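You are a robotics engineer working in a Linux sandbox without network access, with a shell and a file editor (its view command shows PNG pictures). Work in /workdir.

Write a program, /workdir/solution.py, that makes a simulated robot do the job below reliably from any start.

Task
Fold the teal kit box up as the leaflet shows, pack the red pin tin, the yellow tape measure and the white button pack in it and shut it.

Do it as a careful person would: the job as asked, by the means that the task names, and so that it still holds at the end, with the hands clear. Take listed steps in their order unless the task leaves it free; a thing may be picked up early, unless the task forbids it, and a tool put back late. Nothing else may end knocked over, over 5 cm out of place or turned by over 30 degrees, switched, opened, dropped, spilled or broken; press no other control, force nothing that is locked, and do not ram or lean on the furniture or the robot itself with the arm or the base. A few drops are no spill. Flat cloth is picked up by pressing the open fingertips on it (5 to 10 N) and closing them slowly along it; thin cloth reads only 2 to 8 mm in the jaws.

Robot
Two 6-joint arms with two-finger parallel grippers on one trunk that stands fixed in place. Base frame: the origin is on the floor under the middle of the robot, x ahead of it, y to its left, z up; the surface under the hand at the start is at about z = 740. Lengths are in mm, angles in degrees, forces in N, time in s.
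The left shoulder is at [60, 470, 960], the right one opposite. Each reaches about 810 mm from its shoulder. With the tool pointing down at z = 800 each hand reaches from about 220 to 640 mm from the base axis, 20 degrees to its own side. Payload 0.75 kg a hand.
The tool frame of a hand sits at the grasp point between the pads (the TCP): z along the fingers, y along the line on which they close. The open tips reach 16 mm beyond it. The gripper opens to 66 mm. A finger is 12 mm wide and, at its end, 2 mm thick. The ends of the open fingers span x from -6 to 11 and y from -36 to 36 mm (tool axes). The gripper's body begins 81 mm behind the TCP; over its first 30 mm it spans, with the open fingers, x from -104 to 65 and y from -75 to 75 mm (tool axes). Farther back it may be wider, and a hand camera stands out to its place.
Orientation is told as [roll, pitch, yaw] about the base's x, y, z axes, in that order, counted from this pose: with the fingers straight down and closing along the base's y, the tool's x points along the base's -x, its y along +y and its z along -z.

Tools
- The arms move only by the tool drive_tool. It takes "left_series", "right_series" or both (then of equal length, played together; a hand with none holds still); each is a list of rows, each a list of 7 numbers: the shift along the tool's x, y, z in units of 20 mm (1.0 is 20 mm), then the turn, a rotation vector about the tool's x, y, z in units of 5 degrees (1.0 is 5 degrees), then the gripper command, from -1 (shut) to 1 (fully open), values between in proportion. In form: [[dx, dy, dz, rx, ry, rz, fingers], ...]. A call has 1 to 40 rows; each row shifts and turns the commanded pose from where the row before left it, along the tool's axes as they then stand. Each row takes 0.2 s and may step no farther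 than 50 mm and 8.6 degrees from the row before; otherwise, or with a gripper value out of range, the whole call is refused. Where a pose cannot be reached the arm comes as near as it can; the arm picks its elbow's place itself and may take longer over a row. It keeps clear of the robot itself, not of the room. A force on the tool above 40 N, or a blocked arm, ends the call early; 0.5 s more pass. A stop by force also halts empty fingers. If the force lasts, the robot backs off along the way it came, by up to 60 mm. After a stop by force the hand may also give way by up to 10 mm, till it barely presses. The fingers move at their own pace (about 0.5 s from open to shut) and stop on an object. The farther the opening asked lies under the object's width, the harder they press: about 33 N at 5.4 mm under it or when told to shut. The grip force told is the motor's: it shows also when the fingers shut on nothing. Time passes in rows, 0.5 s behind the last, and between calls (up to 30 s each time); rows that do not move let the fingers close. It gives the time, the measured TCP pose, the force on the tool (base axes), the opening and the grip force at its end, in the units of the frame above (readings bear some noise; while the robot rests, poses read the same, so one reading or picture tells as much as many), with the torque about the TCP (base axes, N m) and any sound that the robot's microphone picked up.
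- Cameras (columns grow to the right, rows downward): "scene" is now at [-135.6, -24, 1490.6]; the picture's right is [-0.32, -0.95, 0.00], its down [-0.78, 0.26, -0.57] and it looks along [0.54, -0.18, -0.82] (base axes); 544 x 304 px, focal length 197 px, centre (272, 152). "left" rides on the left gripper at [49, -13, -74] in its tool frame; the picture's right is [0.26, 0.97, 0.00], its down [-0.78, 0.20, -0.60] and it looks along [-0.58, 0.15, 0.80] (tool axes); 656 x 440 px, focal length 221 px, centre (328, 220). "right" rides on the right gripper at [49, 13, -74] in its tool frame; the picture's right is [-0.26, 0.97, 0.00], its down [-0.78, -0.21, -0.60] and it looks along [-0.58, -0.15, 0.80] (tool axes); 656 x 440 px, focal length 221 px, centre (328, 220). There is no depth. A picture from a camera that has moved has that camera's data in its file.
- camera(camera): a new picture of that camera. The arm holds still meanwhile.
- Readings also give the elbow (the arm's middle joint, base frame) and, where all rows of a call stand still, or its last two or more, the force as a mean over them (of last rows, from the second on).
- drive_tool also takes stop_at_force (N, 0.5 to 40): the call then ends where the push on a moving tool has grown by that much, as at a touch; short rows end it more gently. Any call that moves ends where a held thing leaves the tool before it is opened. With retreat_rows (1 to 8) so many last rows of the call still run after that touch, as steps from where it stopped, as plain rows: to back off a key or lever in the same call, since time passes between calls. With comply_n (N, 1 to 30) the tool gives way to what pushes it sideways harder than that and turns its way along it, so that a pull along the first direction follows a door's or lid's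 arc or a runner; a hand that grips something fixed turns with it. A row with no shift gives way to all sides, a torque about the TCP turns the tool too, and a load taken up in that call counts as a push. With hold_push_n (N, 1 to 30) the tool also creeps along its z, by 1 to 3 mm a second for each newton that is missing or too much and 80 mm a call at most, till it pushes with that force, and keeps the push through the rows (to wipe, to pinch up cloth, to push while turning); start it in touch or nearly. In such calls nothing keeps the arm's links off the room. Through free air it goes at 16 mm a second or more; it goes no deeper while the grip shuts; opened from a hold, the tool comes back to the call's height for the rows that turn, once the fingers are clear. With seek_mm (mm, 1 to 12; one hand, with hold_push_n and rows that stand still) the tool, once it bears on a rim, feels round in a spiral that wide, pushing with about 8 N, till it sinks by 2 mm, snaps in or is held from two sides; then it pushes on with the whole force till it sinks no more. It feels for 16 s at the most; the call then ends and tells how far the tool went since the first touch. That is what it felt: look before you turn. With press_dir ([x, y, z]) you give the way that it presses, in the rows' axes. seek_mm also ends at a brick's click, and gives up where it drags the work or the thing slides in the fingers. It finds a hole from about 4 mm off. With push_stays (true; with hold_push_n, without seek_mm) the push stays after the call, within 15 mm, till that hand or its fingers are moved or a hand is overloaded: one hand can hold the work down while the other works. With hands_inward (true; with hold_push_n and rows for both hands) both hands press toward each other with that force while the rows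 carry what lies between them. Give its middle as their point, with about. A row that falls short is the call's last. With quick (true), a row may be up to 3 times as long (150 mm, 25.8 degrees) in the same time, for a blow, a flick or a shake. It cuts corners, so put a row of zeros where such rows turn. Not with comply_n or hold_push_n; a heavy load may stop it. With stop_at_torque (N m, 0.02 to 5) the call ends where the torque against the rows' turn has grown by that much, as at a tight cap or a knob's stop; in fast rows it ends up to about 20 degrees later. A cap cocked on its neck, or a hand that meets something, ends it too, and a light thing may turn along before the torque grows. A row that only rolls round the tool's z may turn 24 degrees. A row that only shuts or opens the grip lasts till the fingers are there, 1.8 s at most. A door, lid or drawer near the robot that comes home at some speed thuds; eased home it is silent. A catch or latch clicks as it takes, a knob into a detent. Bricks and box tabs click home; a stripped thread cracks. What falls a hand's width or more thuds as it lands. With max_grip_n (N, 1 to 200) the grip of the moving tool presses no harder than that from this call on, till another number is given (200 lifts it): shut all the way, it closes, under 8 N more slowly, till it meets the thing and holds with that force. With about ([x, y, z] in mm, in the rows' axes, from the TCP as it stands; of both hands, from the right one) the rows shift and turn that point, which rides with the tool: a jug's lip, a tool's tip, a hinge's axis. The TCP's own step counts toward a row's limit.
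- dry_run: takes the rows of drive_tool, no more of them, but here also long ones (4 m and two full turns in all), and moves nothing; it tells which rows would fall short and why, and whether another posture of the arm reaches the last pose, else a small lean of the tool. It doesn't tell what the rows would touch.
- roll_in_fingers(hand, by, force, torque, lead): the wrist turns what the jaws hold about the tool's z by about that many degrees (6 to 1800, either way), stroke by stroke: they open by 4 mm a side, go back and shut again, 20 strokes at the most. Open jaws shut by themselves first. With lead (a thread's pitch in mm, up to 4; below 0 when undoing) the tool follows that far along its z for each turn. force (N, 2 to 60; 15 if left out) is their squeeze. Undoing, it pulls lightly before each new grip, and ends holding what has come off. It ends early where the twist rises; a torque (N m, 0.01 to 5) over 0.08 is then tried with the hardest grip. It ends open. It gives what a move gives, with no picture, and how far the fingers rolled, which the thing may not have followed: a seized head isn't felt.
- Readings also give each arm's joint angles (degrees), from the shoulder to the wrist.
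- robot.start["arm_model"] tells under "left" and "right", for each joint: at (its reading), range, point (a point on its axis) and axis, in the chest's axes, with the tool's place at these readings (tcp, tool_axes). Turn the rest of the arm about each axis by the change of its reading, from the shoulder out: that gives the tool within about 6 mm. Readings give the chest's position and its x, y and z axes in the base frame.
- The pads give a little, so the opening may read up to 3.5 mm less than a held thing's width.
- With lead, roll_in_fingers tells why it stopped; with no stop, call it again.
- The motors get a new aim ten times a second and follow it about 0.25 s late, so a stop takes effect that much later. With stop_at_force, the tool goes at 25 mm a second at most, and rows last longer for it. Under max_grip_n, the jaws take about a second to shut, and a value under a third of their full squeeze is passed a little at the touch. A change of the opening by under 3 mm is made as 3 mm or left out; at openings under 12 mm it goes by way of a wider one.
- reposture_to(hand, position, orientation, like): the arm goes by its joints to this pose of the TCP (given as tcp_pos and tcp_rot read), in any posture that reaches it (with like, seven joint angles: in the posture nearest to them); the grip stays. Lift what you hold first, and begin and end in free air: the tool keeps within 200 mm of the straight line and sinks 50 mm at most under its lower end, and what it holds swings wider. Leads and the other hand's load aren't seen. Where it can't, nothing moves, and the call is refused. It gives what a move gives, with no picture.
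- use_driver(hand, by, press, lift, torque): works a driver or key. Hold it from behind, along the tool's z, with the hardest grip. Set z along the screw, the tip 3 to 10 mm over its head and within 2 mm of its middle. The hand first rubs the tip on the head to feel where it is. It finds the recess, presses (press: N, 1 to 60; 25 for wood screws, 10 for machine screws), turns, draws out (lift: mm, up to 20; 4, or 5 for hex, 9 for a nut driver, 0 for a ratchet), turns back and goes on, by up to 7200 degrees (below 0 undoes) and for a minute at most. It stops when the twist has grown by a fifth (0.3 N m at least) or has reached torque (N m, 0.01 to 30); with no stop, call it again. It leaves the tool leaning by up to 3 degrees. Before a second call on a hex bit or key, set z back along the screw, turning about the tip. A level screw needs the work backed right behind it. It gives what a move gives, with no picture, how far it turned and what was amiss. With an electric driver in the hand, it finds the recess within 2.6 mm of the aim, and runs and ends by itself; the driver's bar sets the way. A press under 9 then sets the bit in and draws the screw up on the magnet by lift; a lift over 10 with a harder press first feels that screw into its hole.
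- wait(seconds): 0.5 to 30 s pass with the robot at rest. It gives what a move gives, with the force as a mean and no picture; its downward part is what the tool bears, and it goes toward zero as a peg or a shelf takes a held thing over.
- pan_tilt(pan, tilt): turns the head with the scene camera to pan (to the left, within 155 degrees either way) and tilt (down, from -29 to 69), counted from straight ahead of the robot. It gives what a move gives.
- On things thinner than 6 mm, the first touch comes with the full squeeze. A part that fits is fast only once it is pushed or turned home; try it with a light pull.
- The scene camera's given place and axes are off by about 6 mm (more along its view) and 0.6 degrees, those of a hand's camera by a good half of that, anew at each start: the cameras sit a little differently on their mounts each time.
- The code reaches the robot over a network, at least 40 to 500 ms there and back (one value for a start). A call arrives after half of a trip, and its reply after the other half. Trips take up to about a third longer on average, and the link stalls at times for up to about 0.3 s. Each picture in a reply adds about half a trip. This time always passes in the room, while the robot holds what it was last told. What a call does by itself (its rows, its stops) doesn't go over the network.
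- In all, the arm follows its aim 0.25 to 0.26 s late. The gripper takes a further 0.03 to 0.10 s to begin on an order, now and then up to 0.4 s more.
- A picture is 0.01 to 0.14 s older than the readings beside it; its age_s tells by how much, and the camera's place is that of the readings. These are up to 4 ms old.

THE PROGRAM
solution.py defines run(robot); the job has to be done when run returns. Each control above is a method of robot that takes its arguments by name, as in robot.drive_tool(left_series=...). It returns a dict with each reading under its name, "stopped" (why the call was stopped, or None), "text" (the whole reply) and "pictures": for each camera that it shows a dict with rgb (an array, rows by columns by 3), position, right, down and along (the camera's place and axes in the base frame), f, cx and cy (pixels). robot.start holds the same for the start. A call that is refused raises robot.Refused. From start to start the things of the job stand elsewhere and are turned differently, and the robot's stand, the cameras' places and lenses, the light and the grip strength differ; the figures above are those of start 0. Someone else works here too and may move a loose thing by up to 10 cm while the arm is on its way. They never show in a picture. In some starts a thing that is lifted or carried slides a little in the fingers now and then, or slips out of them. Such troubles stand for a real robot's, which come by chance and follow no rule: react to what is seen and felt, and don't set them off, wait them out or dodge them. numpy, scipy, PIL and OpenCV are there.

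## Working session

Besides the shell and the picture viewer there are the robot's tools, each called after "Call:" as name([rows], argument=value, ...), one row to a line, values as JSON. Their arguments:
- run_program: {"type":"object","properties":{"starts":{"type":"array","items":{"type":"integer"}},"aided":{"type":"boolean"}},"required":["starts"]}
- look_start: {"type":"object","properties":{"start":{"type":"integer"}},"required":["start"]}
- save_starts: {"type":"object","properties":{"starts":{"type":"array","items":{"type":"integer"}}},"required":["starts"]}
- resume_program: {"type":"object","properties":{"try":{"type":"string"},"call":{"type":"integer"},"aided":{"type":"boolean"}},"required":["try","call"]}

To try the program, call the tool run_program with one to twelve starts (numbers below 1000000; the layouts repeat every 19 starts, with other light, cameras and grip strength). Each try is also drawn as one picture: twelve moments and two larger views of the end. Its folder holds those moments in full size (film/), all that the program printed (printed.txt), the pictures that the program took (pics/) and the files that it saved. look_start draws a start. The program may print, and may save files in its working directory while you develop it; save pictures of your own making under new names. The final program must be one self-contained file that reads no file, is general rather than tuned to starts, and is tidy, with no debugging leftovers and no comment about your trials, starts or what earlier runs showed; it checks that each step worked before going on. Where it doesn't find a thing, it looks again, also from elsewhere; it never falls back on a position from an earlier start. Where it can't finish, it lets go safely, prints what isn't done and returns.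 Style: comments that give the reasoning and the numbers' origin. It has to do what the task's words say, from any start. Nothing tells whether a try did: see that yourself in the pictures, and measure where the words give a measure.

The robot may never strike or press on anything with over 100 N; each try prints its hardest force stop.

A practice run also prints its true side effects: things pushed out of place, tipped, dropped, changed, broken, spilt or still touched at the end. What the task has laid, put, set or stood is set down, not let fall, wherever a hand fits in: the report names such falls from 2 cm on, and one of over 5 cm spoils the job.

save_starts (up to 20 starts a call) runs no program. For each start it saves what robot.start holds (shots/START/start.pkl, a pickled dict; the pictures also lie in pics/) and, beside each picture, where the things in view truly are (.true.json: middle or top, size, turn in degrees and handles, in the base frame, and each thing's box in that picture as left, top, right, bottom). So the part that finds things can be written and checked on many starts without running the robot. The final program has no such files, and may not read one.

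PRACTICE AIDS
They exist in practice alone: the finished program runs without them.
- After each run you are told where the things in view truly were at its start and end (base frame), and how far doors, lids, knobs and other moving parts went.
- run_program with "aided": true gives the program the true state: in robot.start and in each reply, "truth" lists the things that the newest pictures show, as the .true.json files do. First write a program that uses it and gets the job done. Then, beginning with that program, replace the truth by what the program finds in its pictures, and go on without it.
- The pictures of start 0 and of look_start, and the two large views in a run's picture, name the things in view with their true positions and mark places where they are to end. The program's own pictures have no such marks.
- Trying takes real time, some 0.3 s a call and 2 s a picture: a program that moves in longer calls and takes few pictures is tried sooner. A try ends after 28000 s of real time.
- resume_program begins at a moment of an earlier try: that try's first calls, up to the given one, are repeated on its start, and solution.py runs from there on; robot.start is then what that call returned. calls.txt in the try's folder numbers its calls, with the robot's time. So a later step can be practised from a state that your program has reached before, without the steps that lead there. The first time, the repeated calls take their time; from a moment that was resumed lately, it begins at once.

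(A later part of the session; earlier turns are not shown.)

```bash
cd /workdir/dev; cat a_core.py c_motion.py
```

```text
import re

import cv2
import numpy as np
from scipy.ndimage import map_coordinates
from scipy.optimize import least_squares
from scipy.spatial.transform import Rotation

X, Y, Z = np.eye(3)
HANDS = ('left', 'right')
TABLE = 740.0


class Failed(Exception):
    """A step did not work, even when tried again."""


def vec(*values):
    return np.array(values, float)


def unit(v):
    return np.asarray(v, float) / np.linalg.norm(v)


def rot(axis, degrees):
    """The matrix of a turn about a unit axis."""
    x, y, z = axis
    c, s = np.cos(np.radians(degrees)), np.sin(np.radians(degrees))
    return c * np.eye(3) + s * np.array([[0, -z, y], [z, 0, -x], [-y, x, 0]]) + (1 - c) * np.outer(axis, axis)


def turn_by(rotvec):
    return Rotation.from_rotvec(np.radians(rotvec)).as_matrix()


def turn_of(R):
    return np.degrees(Rotation.from_matrix(R).as_rotvec())


def wrap(degrees):
    return (degrees + 180.0) % 360.0 - 180.0


# ---------------------------------------------------------------------------------------------
# The arms. Link lengths and joint ranges are those of robot.start["arm_model"].
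# ---------------------------------------------------------------------------------------------
UPPER_ARM = vec(59.55, 0, 300)
FOREARM = 300.0
WRIST_TO_TCP = 199.8
JOINT_RANGE = np.array([[-175, 175], [-104, 70], [2, 178], [-175, 175], [-105, 126], [-175, 175]], float)
FLANGE = np.array([[0, 0, 1], [0, 1, 0], [-1, 0, 0]], float)
FINGERS_DOWN = np.diag([-1.0, 1.0, -1.0])
# The middle of the fingers' ends in the tool frame. All poses of the plan are poses of this point.
TIP = vec(4.3, 0, 16.3)
SIDE = {'left': 1, 'right': -1}


def shoulder(hand):
    return vec(60, 470 * SIDE[hand], 960)


def chain(hand, q):
    """The TCP's place and axes, and a point and the axis of each joint, at the joint angles q."""
    s, p = SIDE[hand], shoulder(hand)
    R = rot(Z, -s * q[0]) @ rot(Y, q[1])
    joints = [(p, -s * Z), (p, R[:, 1])]
    p, R = p + R @ UPPER_ARM, R @ rot(Y, q[2] - 90)
    joints.append((p, R[:, 1]))
    p, R = p + FOREARM * R[:, 0], R @ rot(X, -s * q[3])
    joints += [(p, -s * R[:, 0]), (p, R[:, 1])]
    R = R @ rot(Y, q[4]) @ rot(X, -s * q[5])
    joints.append((p, -s * R[:, 0]))
    return p + WRIST_TO_TCP * R[:, 0], R @ FLANGE, joints


def joint_angles(hand, p, R):
    """The joint angles, elbow up and wrist bent forward, that put the TCP at a pose; None if too far."""
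    s = SIDE[hand]
    w = p - WRIST_TO_TCP * R[:, 2] - shoulder(hand)
    a, b, d = np.linalg.norm(UPPER_ARM), FOREARM, np.linalg.norm(w)
    if not 20 < d < a + b:
        return None
    heading = np.degrees(np.arctan2(w[1], w[0]))
    rise = np.arctan2(w[2], np.hypot(w[0], w[1]))
    upper = np.degrees(rise + np.arccos((a * a + d * d - b * b) / (2 * a * d)))
    fore = np.degrees(rise - np.arccos((b * b + d * d - a * a) / (2 * b * d)))
    lift = 90 - upper - np.degrees(np.arctan2(UPPER_ARM[0], UPPER_ARM[2]))
    M = (rot(Z, heading) @ rot(Y, -fore)).T @ R @ FLANGE.T
    roll, bend, spin = np.degrees([np.arctan2(M[1, 0], -M[2, 0]), np.arccos(np.clip(M[0, 0], -1, 1)),
                                   np.arctan2(M[0, 1], M[0, 2])])
    return vec(-s * heading, lift, 90 - fore - lift, -s * roll, bend, -s * spin)


def read_pose(reply, hand):
    R = Rotation.from_euler('xyz', reply[hand + '_tcp_rot'], degrees=True).as_matrix() @ FINGERS_DOWN
    return np.array(reply[hand + '_tcp_pos'], float), R


def tool_axes(along, closing):
    """Tool axes with the fingers pointing along one direction and closing (nearly) along another."""
    z = unit(along)
    y = unit(closing - z * (z @ closing))
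    return np.column_stack([np.cross(y, z), y, z])


class Calibration:
    """What lies between an arm's readings and its true pose: the zeros of its six joints (degrees),
    a shift of its foot (mm), and the shift and turn of the camera on its mount."""
    SPREAD = np.r_[[2.5] * 6, [5.0] * 3, [3.0] * 3, [0.3] * 3]

    def __init__(self, hand, values=None):
        self.hand = hand
        self.values = np.zeros(15) if values is None else values

    def tip(self, q):
        p, R, _ = chain(self.hand, q + self.values[:6])
        return p + self.values[6:9] + R @ TIP, R

    def joints(self, p, R):
        q = joint_angles(self.hand, p - R @ TIP - self.values[6:9], R)
        return None if q is None else q - self.values[:6]

    def mount(self):
        """The camera's place and its axes (right, down, along) in the tool frame, as the task gives them."""
        s = SIDE[self.hand]
        along = unit(vec(-0.575, 0.1525 * s, 0.8038))
        right = unit(np.cross(along, Z) * -1)
        axes = np.column_stack([-right, np.cross(along, -right), along])
        return vec(49, -13 * s, -73.8) + self.values[9:12], turn_by(self.values[12:]) @ axes

    def camera(self, q):
        p, R = self.tip(q)
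        place, axes = self.mount()
        return p + R @ (place - TIP), R @ axes


# ---------------------------------------------------------------------------------------------
# The box. Its frame has u across the blank, v from the front wall toward the lid, and its origin
# on the table under the middle of the floor. The outlines are measured on the flat blank (mm).
# ---------------------------------------------------------------------------------------------
CARD = 2.9
HALF_WIDTH, HALF_DEPTH, WALL = 89.0, 76.6, 51.0
EAR_CREASE, EAR_END = 73.3, 132.5
TOP_CREASE, INNER_CREASE, INNER_END = -127.7, -134.4, -182.7
LID_CREASE, TUCK_CREASE, TUCK_END = 127.6, 271.3, 315.4
WING_CREASE, WING_END = 84.5, 127.7


class Panel:
    """A stiff piece of the blank. It turns about a crease that runs through a point, and lies on
    the outward side of it; a positive angle lifts it off the table."""

    def __init__(self, name, parent, crease, outward, outline):
        self.name, self.parent = name, parent
        self.crease, self.outward = vec(*crease, CARD / 2), vec(*outward, 0)
        self.axis = np.cross(self.outward, Z)
        outline = np.array(outline, float)
        area = np.sum(outline[:, 0] * np.roll(outline[:, 1], -1) - outline[:, 1] * np.roll(outline[:, 0], -1))
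        self.outline = outline if area > 0 else outline[::-1]


def make_panels():
    def both(half):
        return half + [(-u, v) for u, v in half[::-1]]

    panels = [
        Panel('floor', None, (0, 0), (0, 0), both([(89.8, -HALF_DEPTH), (89.8, HALF_DEPTH)])),
        Panel('front', 'floor', (0, -HALF_DEPTH), (0, -1), both([(89.8, TOP_CREASE), (89.8, -HALF_DEPTH)])),
        Panel('top', 'front', (0, TOP_CREASE), (0, -1), both([(89.8, INNER_CREASE), (89.8, TOP_CREASE)])),
        Panel('inner', 'top', (0, INNER_CREASE), (0, -1), both([(83.2, INNER_END), (86.1, INNER_CREASE)])),
        Panel('back', 'floor', (0, HALF_DEPTH), (0, 1), both([(89.8, HALF_DEPTH), (89.8, LID_CREASE)])),
        Panel('lid', 'back', (0, LID_CREASE), (0, 1), both([(85, LID_CREASE), (85, TUCK_CREASE)])),
        Panel('tuck', 'lid', (0, TUCK_CREASE), (0, 1), both([(80.3, TUCK_CREASE), (68.2, TUCK_END)]))]
    for name, s in (('far', 1), ('near', -1)):
        panels.append(Panel(name, 'floor', (s * HALF_WIDTH, 0), (s, 0), [
            (s * u, v) for u, v in [(HALF_WIDTH, -74), (140, -74), (140, 74), (HALF_WIDTH, 74)]]))
        for end, t in (('front', -1), ('back', 1)):
            panels.append(Panel(f'{name} {end} ear', name, (0, t * EAR_CREASE), (0, t), [
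                (s * u, t * v) for u, v in [(91.7, EAR_CREASE), (138.1, EAR_CREASE), (138.1, 112.7),
                                            (128.1, EAR_END), (91.7, EAR_END)]]))
        panels.append(Panel(f'{name} wing', 'lid', (s * WING_CREASE, 0), (s, 0), [
            (s * u, v) for u, v in [(WING_CREASE, 135.2), (96.8, 138.9), (108.8, 150), (118.1, 164.4),
                                    (WING_END, 181.5), (WING_END, 248.8), (WING_CREASE, 265.9)]]))
    return {panel.name: panel for panel in panels}


PANELS = make_panels()


class Box:
    """Where the box lies (x, y, yaw) and how far each crease is folded (degrees), by name."""

    def __init__(self, state):
        self.state = {**{name: 0.0 for name in PANELS if name != 'floor'}, **state}
        self.R = rot(Z, self.state['yaw'])
        self.origin = vec(self.state['x'], self.state['y'], TABLE)
        self._frames = {'floor': (self.origin, self.R)}

    def __getitem__(self, name):
        return self.state[name]

    def but(self, changes):
        return Box({**self.state, **changes})

    def frame(self, name):
        """The shift and turn that take a point of the flat blank to its place on this panel."""
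        if name not in self._frames:
            panel = PANELS[name]
            p, R = self.frame(panel.parent)
            turned = R @ rot(panel.axis, self.state[name])
            self._frames[name] = (p + (R - turned) @ panel.crease, turned)
        return self._frames[name]

    def at(self, u, v, height=0.0, panel='floor'):
        p, R = self.frame(panel)
        return p + R @ vec(u, v, height)

    def local(self, point):
        return (point - self.origin) @ self.R


# ---------------------------------------------------------------------------------------------
# Moving. Plans are made for the true fingertips; the calibration turns them into joint angles,
# and the command leads those by each joint's sag and friction.
# ---------------------------------------------------------------------------------------------
FULL_OPENING = 66.0
# Motor torque for each degree that a joint is held off its command (N m).
JOINT_STIFFNESS = vec(1.2, 3.9, 3.3, 0.3, 1.8, 0.3)


class Pose:
    """Where the fingertips are to be: their middle, the tool's axes, their opening (mm), and the
    force (N) and moment (N mm) with which they are to bear on what they touch there."""

    def __init__(self, p, R, opening, push=(0, 0, 0), twist=(0, 0, 0)):
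        self.p, self.R, self.opening = np.array(p, float), R, opening
        self.push, self.twist = np.array(push, float), np.array(twist, float)

    def but(self, **changes):
        return Pose(**{**vars(self), **changes})

    def shifted(self, by):
        return self.but(p=self.p + by)

    def turned(self, axis, degrees, about):
        R = rot(axis, degrees)
        return self.but(p=about + R @ (self.p - about), R=R @ self.R)

    def finger(self, direction):
        """The tip of the finger that lies toward a direction."""
        return self.p + self.R[:, 1] * np.sign(self.R[:, 1] @ direction) * self.opening / 2

    def steps_to(self, other, step):
        """How many rows lead to another pose, at step mm a row (a degree counts as 4 mm)."""
        turn = np.linalg.norm(turn_of(other.R @ self.R.T))
        return int(np.ceil(max(np.linalg.norm(other.p - self.p), 4 * turn, abs(other.opening - self.opening) / 2,
                               np.linalg.norm(other.push - self.push), 1e-6) / step))

    def toward(self, other, share):
        between = {key: value + (vars(other)[key] - value) * share for key, value in vars(self).items()}
        return Pose(**{**between, 'R': turn_by(turn_of(other.R @ self.R.T) * share) @ self.R})


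def aim(heading, elevation, spin=0.0):
    """Tool axes for fingers that point toward a heading and so many degrees below the level. With no
    spin they close level and the hand camera is underneath; with 90 they close in an upright plane."""
    return rot(Z, heading) @ rot(Y, elevation - 90) @ rot(Z, spin) @ FINGERS_DOWN


class Arm:
    def __init__(self, hand, reply):
        self.hand, self.cal = hand, Calibration(hand)
        # For each joint: its steady lag and its lag by friction (degrees), and how sure these are.
        self.lag = np.column_stack([np.zeros(6), [0.3, 0.65, 0.55, 0.1, 0.15, 0.4]])
        self.doubt = np.tile(np.diag([0.5, 0.2]) ** 2, (6, 1, 1))
        self.read(reply)
        self.restart(reply)

    def read(self, reply):
        self.q = joint_angles(self.hand, *read_pose(reply, self.hand))
        self.opening = reply[self.hand + '_opening']
        self.force = np.array(reply[self.hand + '_contact_force'])

    def restart(self, reply):
        """At the start and after a stop, the robot takes the measured pose as its command."""
        self.command = read_pose(reply, self.hand)
        self.goal, self.sense = self.pose, np.zeros(6)
        self.doubt[:, 0, 0] += 0.3 ** 2

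    @property
    def pose(self):
        return Pose(*self.cal.tip(self.q), self.opening)

    def joints(self, pose, margin=1.0):
        q = self.cal.joints(pose.p, pose.R)
        if q is None or np.any(q < JOINT_RANGE[:, 0] + margin) or np.any(q > JOINT_RANGE[:, 1] - margin):
            return None
        return q

    def give(self, q, pose):
        """How far the joints yield to the load on the fingertips."""
        p, R, joints = chain(self.hand, q)
        points, axes = np.array(joints).transpose(1, 0, 2)
        return np.sum(axes * (np.cross(p + R @ TIP - points, pose.push) + pose.twist), 1) / 1000 / JOINT_STIFFNESS

    def rows(self, path):
        """The rows of drive_tool for a list of poses. Keeps track of the command that they leave."""
        rows, last = [], self.q
        for pose in path:
            q = self.joints(pose)
            if q is None:
                raise Failed(f'the {self.hand} arm does not reach {np.round(pose.p)}')
            self.sense = np.clip(self.sense + (q - last) / 0.08, -1, 1)
            self.lead = self.lag[:, 0] + self.lag[:, 1] * self.sense
            p, R, _ = chain(self.hand, q + self.lead + self.give(q, pose))
            shift, turn = (p - self.command[0]) @ self.command[1], turn_of(self.command[1].T @ R)
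            # A row may be 50 mm and 8.6 degrees long; what is cut off here, the next row makes up for.
            share = min(1, 49 / max(np.linalg.norm(shift), 1), 8.4 / max(np.linalg.norm(turn), 1))
            self.command = (self.command[0] + self.command[1] @ shift * share, self.command[1] @ turn_by(turn * share))
            grip = np.clip(2 * pose.opening / FULL_OPENING - 1, -1, 1)
            rows.append([float(v) for v in (*(shift * share / 20), *(turn * share / 5), grip)])
            self.doubt[:, 0, 0] += 0.04 ** 2 * np.linalg.norm(shift) / 10
            self.goal, last = pose, q
        return rows

    def learn(self, before):
        """After a move through free air, a Kalman filter takes the miss of each joint into its lags."""
        behind = joint_angles(self.hand, *self.command) - self.q
        # With the wrist nearly straight, its two rolls cannot be told apart.
        for j in range(6) if self.q[4] > 20 else (0, 1, 2):
            seen = vec(1, self.sense[j])
            surprise = behind[j] - seen @ self.lag[j]
            slid = (self.q[j] - before[j]) * self.sense[j] > 0.05
            if abs(self.sense[j]) == 1 and (slid or surprise * self.sense[j] > 0):
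                gain = self.doubt[j] @ seen / (seen @ self.doubt[j] @ seen + 0.1 ** 2)
                self.lag[j] += gain * surprise
                self.lag[j, 1] = np.clip(self.lag[j, 1], 0, 1.3)
                self.doubt[j] += np.diag([0.04, 0.015]) ** 2 - np.outer(gain, seen @ self.doubt[j])


class Body:
    """The robot: both arms and the cameras."""

    def __init__(self, robot):
        self.robot, self.reply = robot, robot.start
        self.arms = {hand: Arm(hand, robot.start) for hand in HANDS}
        self.scene_error = np.zeros(6)
        self.heard = ''

    def play(self, paths, free=False, **options):
        """Runs a list of poses, one for each row, on one or both hands. Tells whether it ran to its end."""
        count, first = max(map(len, paths.values())), 0
        paths = {hand: path + path[-1:] * (count - len(path)) for hand, path in paths.items()}
        while first < count:
            before = {hand: self.arms[hand].q for hand in paths}
            series = {hand + '_series': self.arms[hand].rows(path[first:first + 40]) for hand, path in paths.items()}
            self.reply = self.robot.drive_tool(**series, **options)
            text = self.reply['text']
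            self.heard += text
            for arm in self.arms.values():
                arm.read(self.reply)
            if self.reply['stopped'] or 'approached as far as' in text:
                for hand in paths:
                    self.arms[hand].restart(self.reply)
                # A flap that slides off a finger counts as a lost load; that is no reason to stop.
                lost = re.search(r'stopped in row (\d+).*left the tool', text)
                if not lost or free:
                    return False
                first += max(int(lost.group(1)) - 2, 1)
                continue
            for hand in paths if free else ():
                self.arms[hand].learn(before[hand])
            first += 40
        return True

    def path(self, hand, poses, step):
        path, last = [], self.arms[hand].goal
        for pose in poses:
            count = last.steps_to(pose, step)
            path += [last.toward(pose, (i + 1) / count) for i in range(count)]
            last = pose
        return path

    def move(self, hand, *poses, step=4.0, **options):
        """Takes a hand through poses at step mm a row, where it may touch things."""
        return self.play({hand: self.path(hand, poses, step)}, **options)

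    def fly(self, hand, *poses, step=20.0, within=None):
        """Takes a hand through poses in free air, and then closes in on the last to within so many mm."""
        arm, path = self.arms[hand], self.path(hand, poses, step)
        done = self.play({hand: path + path[-1:]}, free=True)
        for _ in range(4):
            if not done or within is None or np.linalg.norm(arm.pose.p - poses[-1].p) < within:
                break
            done = self.play({hand: [poses[-1]] * 2}, free=True)
        return done

    def look(self, name):
        picture = self.robot.camera(camera=name)['pictures'][name]
        if name not in HANDS:
            return View(name, picture)
        return View(name, picture, self.arms[name].q, self.arms[name].opening)

    def camera(self, view):
        return self.arms[view.name].cal.camera(view.q) if view.name in HANDS else moved(view.given, self.scene_error)
```

```bash
cd /workdir/dev; cat d_1room.py d_2place.py d_3stroke.py
```

```text
# ---------------------------------------------------------------------------------------------
# Keeping clear. The hand is a few blocks in the tool frame, as (x, |y|, distance behind the tips).
# ---------------------------------------------------------------------------------------------
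HAND_BLOCKS = np.array([[[-30, -1, 97], [31, 75, 141]],      # the rail of the fingers
                        [[28, -1, 81], [61, 34, 108]],       # the hand camera
                        [[-108, -1, 111], [-28, 23, 158]],   # the housing opposite to it
                        [[-36, -1, 141], [32, 34, 240]]],    # the wrist
                       float)
BLOCK_POINTS = np.array([(x, y, -back) for low, high in HAND_BLOCKS for x in (low[0], high[0])
                         for y in (-high[1], 0, high[1]) for back in (low[2], high[2])])
# The robot stops a hand that, by its own readings, comes nearer to its deck than this x, below this height.
DECK_EDGE, DECK_TOP = 177.0, 885.0


def block_gap(points, low, high):
    """The least distance of some points from a block; below 0 if one is inside."""
    beyond = np.maximum(low - points, points - high)
    return (np.linalg.norm(np.maximum(beyond, 0), axis=1) + np.minimum(beyond.max(1), 0)).min(initial=np.inf)


def hand_gap(pose, points):
    """How far the nearest of some points is from a hand. A finger is a wedge 51 mm long."""
    local = (points - pose.p) @ pose.R * [1, 1, -1]
    local[:, 1] = np.abs(local[:, 1])
    k = np.clip(local[:, 2:], 0, 51)
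    finger = (vec(-4.7, pose.opening / 2, 0) + k * [-0.37, 0.1, 0], vec(4.7, pose.opening / 2 + 2.3, 97) + k * [0.41, 0.42, 0])
    return min(block_gap(local, low, high) for low, high in (finger, *HAND_BLOCKS))


def hand_points(pose):
    """The corners of a hand's blocks and of its fingers' broad ends, and last its two tips."""
    y = pose.opening / 2
    fingers = [(x, s * (y + 24), -51) for x in (-24, 26) for s in (1, -1)] + [(0, y + 2, 0), (0, -y - 2, 0)]
    return pose.p + np.vstack([BLOCK_POINTS, fingers]) @ pose.R.T


def hands_gap(a, b):
    """The margin between two hands; the robot itself keeps them some 15 mm apart."""
    return min(hand_gap(a, hand_points(b)), hand_gap(b, hand_points(a))) - 20


def box_points(box, without=()):
    """Points along the edges of the box's panels."""
    frames = [(box.frame(name), EDGES[name][0]) for name in PANELS if name not in without]
    return np.vstack([p + points @ R.T for (p, R), points in frames])


def raised(box, without=()):
    points = box_points(box, without)
    return points[points[:, 2] > TABLE + 8]


class Leaflet:
    """It stands on a foot line 420 mm long, is 265 mm high and leans back by 30 degrees."""

    def __init__(self, foot, yaw):
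        self.foot, self.R = vec(foot[0], foot[1], TABLE), rot(Z, yaw)
        up = np.linspace(0, 1, 30)[:, None]
        rims = [up * [153, 0, 265] + [0, s * 210, 0] for s in (1, -1)] + [(2 * up - 1) * [0, 210, 0] + [153, 0, 265]]
        self.rim = self.foot + np.vstack(rims) @ self.R.T

    def gap(self, points):
        local = (points - self.foot) @ self.R
        local[:, 0] = local[:, 0] * np.cos(np.radians(30)) - local[:, 2] / 2
        return block_gap(local, vec(0, -210, -50), vec(400, 210, 265))


class Board:
    """The notions board, 100 by 270 mm, taken as high as the things on it."""

    def __init__(self, centre, yaw):
        self.centre, self.R = vec(centre[0], centre[1], TABLE), rot(Z, yaw)

    def gap(self, points):
        return block_gap((points - self.centre) @ self.R, vec(-50, -135, -50), vec(50, 135, 31))


class Room:
    """The robot among the things on the table: what leaves room, and how a hand gets somewhere."""
    PARK = {hand: Pose((330, 560 * s, 1000), aim(-20 * s, 80), FULL_OPENING) for hand, s in SIDE.items()}

    def __init__(self, body):
        self.body, self.arms = body, body.arms
        self.box = self.leaflet = self.board = None

    def margin(self, hand, pose, points):
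        """The least margin (mm) that a pose leaves to the joints' limits, the furnishings and some points."""
        arm = self.arms[hand]
        q = arm.cal.joints(pose.p, pose.R)
        if q is None:
            return -100.0
        # A joint's degree counts as 3 mm; 4 degrees stay in hand for sag and pressing.
        reach = 3 * (np.minimum(q - JOINT_RANGE[:, 0], JOINT_RANGE[:, 1] - q).min() - 4)
        if reach < -12:
            return reach
        p, R, joints = chain(hand, q + arm.lag[:, 0] + arm.give(q, pose))
        corners = hand_points(pose)
        both = np.vstack([corners + 10 * X, hand_points(pose.but(p=p + R @ TIP, R=R))])
        deck = np.maximum(both[:, 0] - DECK_EDGE, both[:, 2] - DECK_TOP).min()
        points = np.vstack([points, self.leaflet.rim])
        elbow, wrist = joints[2][0], joints[3][0]
        along = np.clip((points - wrist) @ (elbow - wrist) / FOREARM ** 2, 0, 1)
        forearm = np.linalg.norm(points - wrist - along[:, None] * (elbow - wrist), axis=1).min() - 40
        return min(reach, deck, forearm, corners[:-2, 2].min() - TABLE, hand_gap(pose, points),
                   self.leaflet.gap(corners), self.board.gap(corners[:-2]))

    def lying_margin(self, box):
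        """The margin that the box itself leaves to the leaflet and the board."""
        points = box_points(box)[::3]
        return min(self.leaflet.gap(points), self.board.gap(points))

    def route(self, hand, pose):
        """Poses that lead up, over and down to a pose, by the lowest way that is clear."""
        arm, points, other = self.arms[hand], raised(self.box), self.arms[HANDS[hand == 'left']].goal
        start, best = arm.goal.but(push=0 * Z, twist=0 * Z), None

        def margin(at):
            return min(self.margin(hand, at, points), hands_gap(at, other), hand_points(at)[:, 2].min() - TABLE)

        enough = min(15, margin(start), margin(pose)) - 2
        for height in (0, 820, 870, 930, 1010, 1080):
            ends = [end.shifted(max(height - end.p[2], 0) * Z) for end in (start, pose)]
            q = [arm.joints(end) for end in ends]
            if q[0] is None or q[1] is None:
                continue
            count = max(ends[0].steps_to(ends[1], 20), int(np.abs(q[1] - q[0]).max() / 6) + 1)
            over = [Pose(*arm.cal.tip(q[0] + (q[1] - q[0]) * t), start.opening + (pose.opening - start.opening) * t)
                    for t in np.linspace(0, 1, count + 1)]
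            worst = min(map(margin, over + [start.toward(ends[0], 0.5), pose.toward(ends[1], 0.5)]))
            if best is None or worst > best[0]:
                best = (worst, over + [pose])
            if worst >= enough:
                break
        if best is None or best[0] < min(enough, 0) - 8:
            raise Failed(f'there is no clear way for the {hand} hand')
        return best[1]

    def go(self, hand, pose, within=None):
        if not self.body.fly(hand, *self.route(hand, pose), step=30, within=within):
            raise Failed(f'the {hand} hand was stopped on its way')

    def park(self, hand):
        if np.linalg.norm(self.arms[hand].goal.p - self.PARK[hand].p) > 5:
            self.go(hand, self.PARK[hand])


def touching(point, R, opening=0.0, push=(0, 0, 0)):
    """The pose in which the lower corner of the fingertips rests on a point."""
    return Pose(point - R[:, 0] * np.clip(-8 * R[2, 0], -1, 1) * 4.7, R, opening, push)


def facing(hand, point):
    """The heading from a hand's shoulder to a point."""
    return np.degrees(np.arctan2(*(point - shoulder(hand))[1::-1]))


# ---------------------------------------------------------------------------------------------
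# Placing the box. The strip between the deck and the leaflet is hardly wider than the blank, so
# before a step the box is slid, if need be, to the nearest place that leaves room for that step.
# ---------------------------------------------------------------------------------------------
# Fingers hold on card about twice as well as card holds on the table (0.8 against 0.4).
TABLE_FRICTION, SLIDING_PRESS = 0.4, 9.0


class Placer(Room):
    def handles(self, hand, boxes):
        """Where a hand can press on the box at each of its placings: margin and poses."""
        box = boxes[0]
        if hand == 'left':
            spots = [(u, v) for v in (200, 150, 250) for u in (0, 45, -45)]
        else:
            spots = [(u, v) for v in ((-105,) if box['front'] < 3 else ()) + (-30, 20) for u in (0, 45, -45)]
        points, best = [raised(placed) for placed in boxes], (-np.inf, None)
        for u, v in spots:
            for elevation in (85, 72, 58, 46):
                R = aim(facing(hand, box.at(u, v)), elevation)
                poses = [touching(placed.at(u, v, CARD), R, 0, -SLIDING_PRESS * Z) for placed in boxes]
                margin = min(self.margin(hand, poses[i], points[i]) for i in (0, -1))
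                if margin > best[0]:
                    best = (margin, poses)
                if margin > 10:
                    return best
        return best

    def slide_path(self, target):
        """Placings that lead from the box's to the target, past the leaflet and the board: margin and list."""
        keys = ('x', 'y', 'yaw')
        a, b = (np.array([box[key] for key in keys]) for box in (self.box, target))
        near = min(a[0], b[0])
        best, allowed = (-np.inf, None), min(self.lying_margin(self.box), self.lying_margin(target), 5) - 2
        for via in (a, vec(near, b[1], a[2]), vec(near, a[1], b[2]), vec(near, max(a[1], b[1]), max(a[2], b[2]))):
            path = [a]
            for end in (via, b):
                count = int(np.ceil(np.linalg.norm((end - path[-1]) * [1, 1, 4]) / 6))
                path += list(np.linspace(path[-1], end, count + 1)[1:])
            boxes = [self.box.but(dict(zip(keys, placing))) for placing in path]
            margin = min(map(self.lying_margin, boxes[::2])) - allowed
            if margin > best[0]:
                best = (margin, boxes)
            if margin >= 0:
                break
        return best

    def slide(self, target):
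        """Both hands press on the box and take it to the target."""
        boxes = self.slide_path(target)[1]
        paths = {hand: self.handles(hand, boxes)[1] for hand in HANDS}
        for hand in HANDS:
            self.go(hand, paths[hand][0].but(push=0 * Z).shifted(12 * Z), within=2)
        self.body.play({hand: self.body.path(hand, [path[0].but(push=0 * Z), path[0]], 3) for hand, path in paths.items()})
        pulling = {}
        for hand, path in paths.items():
            ways = [(b.p - a.p) / max(np.linalg.norm(b.p - a.p), 2) for a, b in zip(path, path[1:])]
            pulling[hand] = [pose.but(push=pose.push + way * TABLE_FRICTION * SLIDING_PRESS) for pose, way in zip(path[1:], ways)]
        self.body.play(pulling)
        # The arms are soft, so they are led on by what they still lack.
        for _ in range(3):
            lack = {hand: (paths[hand][-1].p - self.arms[hand].pose.p) * [1, 1, 0] for hand in HANDS}
            log('   lack', lack)
            if max(map(np.linalg.norm, lack.values())) < 2.5:
                break
            self.body.play({hand: self.body.path(hand, [self.arms[hand].goal.shifted(lack[hand])], 3) for hand in HANDS})
        ends = {hand: paths[hand][-1].but(p=self.arms[hand].pose.p) for hand in HANDS}
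        self.body.play({hand: self.body.path(hand, [end, end.but(push=0 * Z), end.but(push=0 * Z).shifted(25 * Z)], 5)
                        for hand, end in ends.items()})
        self.box = target

    def best_place(self, need):
        """The nearest placing of the box at which need(box) and the box itself leave a margin."""
        box = self.box
        grid = np.stack(np.meshgrid(np.arange(270, 470, 6.0), np.arange(-20, 381, 20.0), np.arange(-35, 26, 5.0)), -1).reshape(-1, 3)
        # The table ends 375 mm before the leaflet. A square box near the middle suits the later steps best.
        grid = grid[grid[:, 0] >= min(box['x'], self.leaflet.foot[0] - 240)]
        cost = (np.linalg.norm((grid - [box['x'], box['y'], box['yaw']]) * [1, 1, 4], axis=1)
                + 0.6 * np.linalg.norm((grid - [380, 110, 0]) * [0.3, 1, 4], axis=1))
        best = (-np.inf, None)
        for (x, y, yaw), price in zip(grid[cost.argsort()], np.sort(cost)):
            # Margins count up to 12 mm, and each mm of margin is worth 25 mm of sliding.
            if 12 - price / 25 <= best[0]:
                break
            target, worth = box.but(dict(x=x, y=y, yaw=yaw)), 12 - price / 25
            for measure in (self.lying_margin, need, lambda b: min(self.handles(hand, [box, b])[0] for hand in HANDS) + 6,
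                            lambda b: 12 + 2 * self.slide_path(b)[0]):
                worth = min(worth, measure(target) - price / 25)
                if worth <= max(best[0], -10 - price / 25):
                    break
            else:
                best = (worth, target)
        return best[1]

    def make_room(self, need):
        """Slides the box until need(box), the margin of the next step, is not below zero."""
        for attempt in range(5):
            if need(self.box) >= 0:
                return
            t0 = time.time()
            target = self.best_place(need)
            if target is None:
                break
            log('SLIDE', round(need(self.box)), 'to', target['x'], target['y'], target['yaw'], 'need', round(need(target)), 'lying', round(self.lying_margin(target)), 'cpu', round(time.time() - t0, 1))
            self.slide(target)
            self.observe()
        if need(self.box) < -4:
            raise Failed('there is no room on the table for the next step')


# ---------------------------------------------------------------------------------------------
# Folding a flap with one hand. One fingertip pins the card just inside the crease, the other takes
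# the flap's edge, and the hand leans over about the first; so the blank is not pushed about.
# ---------------------------------------------------------------------------------------------
# A crease that was bent to an angle springs back to SET_SHARE of what lay beyond SET_FROM degrees.
SET_SHARE, SET_FROM = 0.6, 14.0
# A crease's spring (N mm for each degree and each mm of its length).
CREASE_STIFFNESS = 0.047
# At a greater lean the rail of the fingers would come down on the card.
MOST_LEAN = 50.0


def bend_for(angle):
    return angle / SET_SHARE + SET_FROM


def flap_length(name):
    panel = PANELS[name]
    return np.max((PANELS['inner' if name == 'top' else name].outline - panel.crease[:2]) @ panel.outward[:2])


def opening_for(bend, lean, inset, length):
    """The opening at which the outer finger holds a flap at an angle, by its face or else by its tip."""
    c, s = np.cos(np.radians(lean)), np.sin(np.radians(lean))
    crease = vec(inset * c - CARD / 2 * s, -inset * s - CARD / 2 * c)
    along = vec(np.cos(np.radians(bend - lean)), np.sin(np.radians(bend - lean)))
    root = crease + CARD / 2 * vec(along[1], -along[0])
    edge = root + length * along
    tip = root + along * min(length, -root[1] / max(along[1], 0.01))
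    return max(edge[0] - 0.1 * edge[1], tip[0])


class Stroke:
    """One stroke on a flap, at a place along its crease."""

    def __init__(self, box, name, along, heading):
        panel = PANELS[name]
        self.length, self.set = flap_length(name), max(box[name], 0.0)
        self.stiffness = CREASE_STIFFNESS * np.ptp(panel.outline @ panel.axis[:2])
        self.outward, self.axis = box.R @ panel.outward, box.R @ panel.axis
        self.crease = box.at(*(panel.crease + along * panel.axis)[:2], CARD)
        self.upright = aim(box['yaw'] + heading, 90)
        sin, cos = np.sin(np.radians(self.set)), np.cos(np.radians(self.set))
        # The outer tip has to come down beyond the flap's edge, which is less sure when it is raised.
        span = self.length * cos + 4 + 4 * sin
        # A flap that lies flat is held by friction alone; then the inner tip is safest in the crease.
        self.flat = self.set < 17
        self.inset = 4 if self.flat else min(FULL_OPENING - span, 42)
        self.opening = min(self.inset + span + 1, FULL_OPENING)
        self.lean = np.interp(self.inset, [26, 42], [MOST_LEAN, 42])
        self.caught = self.length * sin
        self.start = self.pose(-np.degrees(CARD / self.opening), self.opening, 0)

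    def pose(self, lean, opening, press, bend=0.0):
        turn = rot(self.axis, lean)
        half = turn @ self.outward * opening / 2
        spring = max(bend - max(self.set, SET_SHARE * (bend - SET_FROM)), 0)
        return Pose(self.crease - self.inset * self.outward + half, turn @ self.upright, opening, -press * Z,
                    np.cross(half, press * Z) + self.axis * self.stiffness * spring)

    def holding(self, lean, bend, press):
        return self.pose(lean, opening_for(bend, lean, self.inset, self.length), press, bend)

    def carried(self, lean):
        """The flap's angle at a lean, while its edge sticks to the finger where it was caught."""
        sine = (self.caught + self.inset * np.sin(np.radians(lean))) / self.length
        return max(self.set, lean + min(np.degrees(np.arcsin(min(sine, 1))), 60))

    def key_poses(self):
        end = max(self.carried(self.lean), 140 * (self.set > 33))
        return [self.pose(-3 * self.flat, self.opening, 20), self.holding(self.lean, self.carried(self.lean), 16),
                self.holding(self.lean, end, 14)]


# Where along its crease a flap may be taken, and the headings of the hand that close across it.
GRIPS = {'far': ((0, 55, -55), (-90,)), 'near': ((0, 55, -55), (-90,)), 'far wing': ((-205, -240), (-90,)),
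         'near wing': ((205, 240), (-90,)), 'tuck': ((0, 40, -40), (0,)), 'inner': ((0, 50, -50), (0,)), 'top': ((0, 50, -50), (0,))}


class Folder(Placer):
    def best_stroke(self, box, name):
        points = raised(box, [other for other, panel in PANELS.items() if name in (other, panel.parent)])
        best = (-np.inf, None)
        for along in GRIPS[name][0]:
            stroke, margin = Stroke(box, name, along, GRIPS[name][1][0]), np.inf
            for pose in stroke.key_poses():
                margin = min(margin, self.margin('left', pose, points))
                if margin < max(best[0], -30):
                    break
            if margin > best[0]:
                best = (margin, stroke)
            if margin > 6:
                break
        return best

    def stroke(self, name, bend, dwell=0, cap=18):
        body, h = self.body, 'left'
        self.make_room(lambda box: self.best_stroke(box, name)[0])
        self.park('right')
        margin, st = self.best_stroke(self.box, name)
        log('STROKE', name, 'from', round(self.box[name]), 'inset', round(st.inset), 'room', round(margin))
        self.go(h, st.start.shifted((st.caught + 15) * Z), within=1.2)
        if st.caught > 10:
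            body.fly(h, st.start.shifted(10 * Z), step=10, within=1.5)
        leans, lean, reached, folding = np.linspace(0, st.lean, 11), st.lean, st.carried(st.lean), []
        if st.flat:
            body.move(h, st.start, st.pose(-3, st.opening, 20), step=3)
            path = [st.holding(-2.5, st.set, 20)] * 6 + [st.holding(l, st.carried(l), 20 - l / 8) for l in leans]
            body.play({h: [p.but(opening=30) for p in path]}, max_grip_n=10); probe(body, h, st, name, f'lift {reached:.0f}'); log('    ', body.robot.brief())
        else:
            body.move(h, st.start, st.pose(0, st.opening, 16), step=3)
            path = [st.holding(l, st.carried(l), 16 - l / 25) for l in leans]
            body.move(h, *[p.but(opening=p.opening + 1) for p in path], step=12, max_grip_n=18); probe(body, h, st, name, f'lean {reached:.0f} w={path[-1].opening:.1f}')
            if st.set > 33:
                folding = [st.holding(lean, b, 14) for b in np.arange(bend, reached, -6)[::-1]]
                body.play({h: body.path(h, folding, 10) + folding[-1:] * 3}, max_grip_n=cap); probe(body, h, st, name, f'fold {bend:.0f} w={folding[-1].opening:.1f}')
                while dwell > 0:
                    body.robot.wait(seconds=min(dwell, 30)); dwell -= 30; log('    ', body.robot.brief())
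                st.set = SET_SHARE * (bend - SET_FROM)
        w = st.holding(lean, reached, 0).opening
        back = [st.pose(lean, w, 5)] if folding else []
        body.move(h, *back, st.pose(lean - 22, min(66, w + 6), 6), st.pose(lean - 32, min(66, w + 14), 0), st.pose(8, st.opening, 0).shifted(8 * Z), step=10)
        body.fly(h, st.pose(5, 66, 0).shifted(80 * Z))
        self.observe(h)

    def fold(self, name, want, bend):
        for _ in range(8):
            before = self.box[name]
            if before > want:
                return
            self.stroke(name, bend)
```

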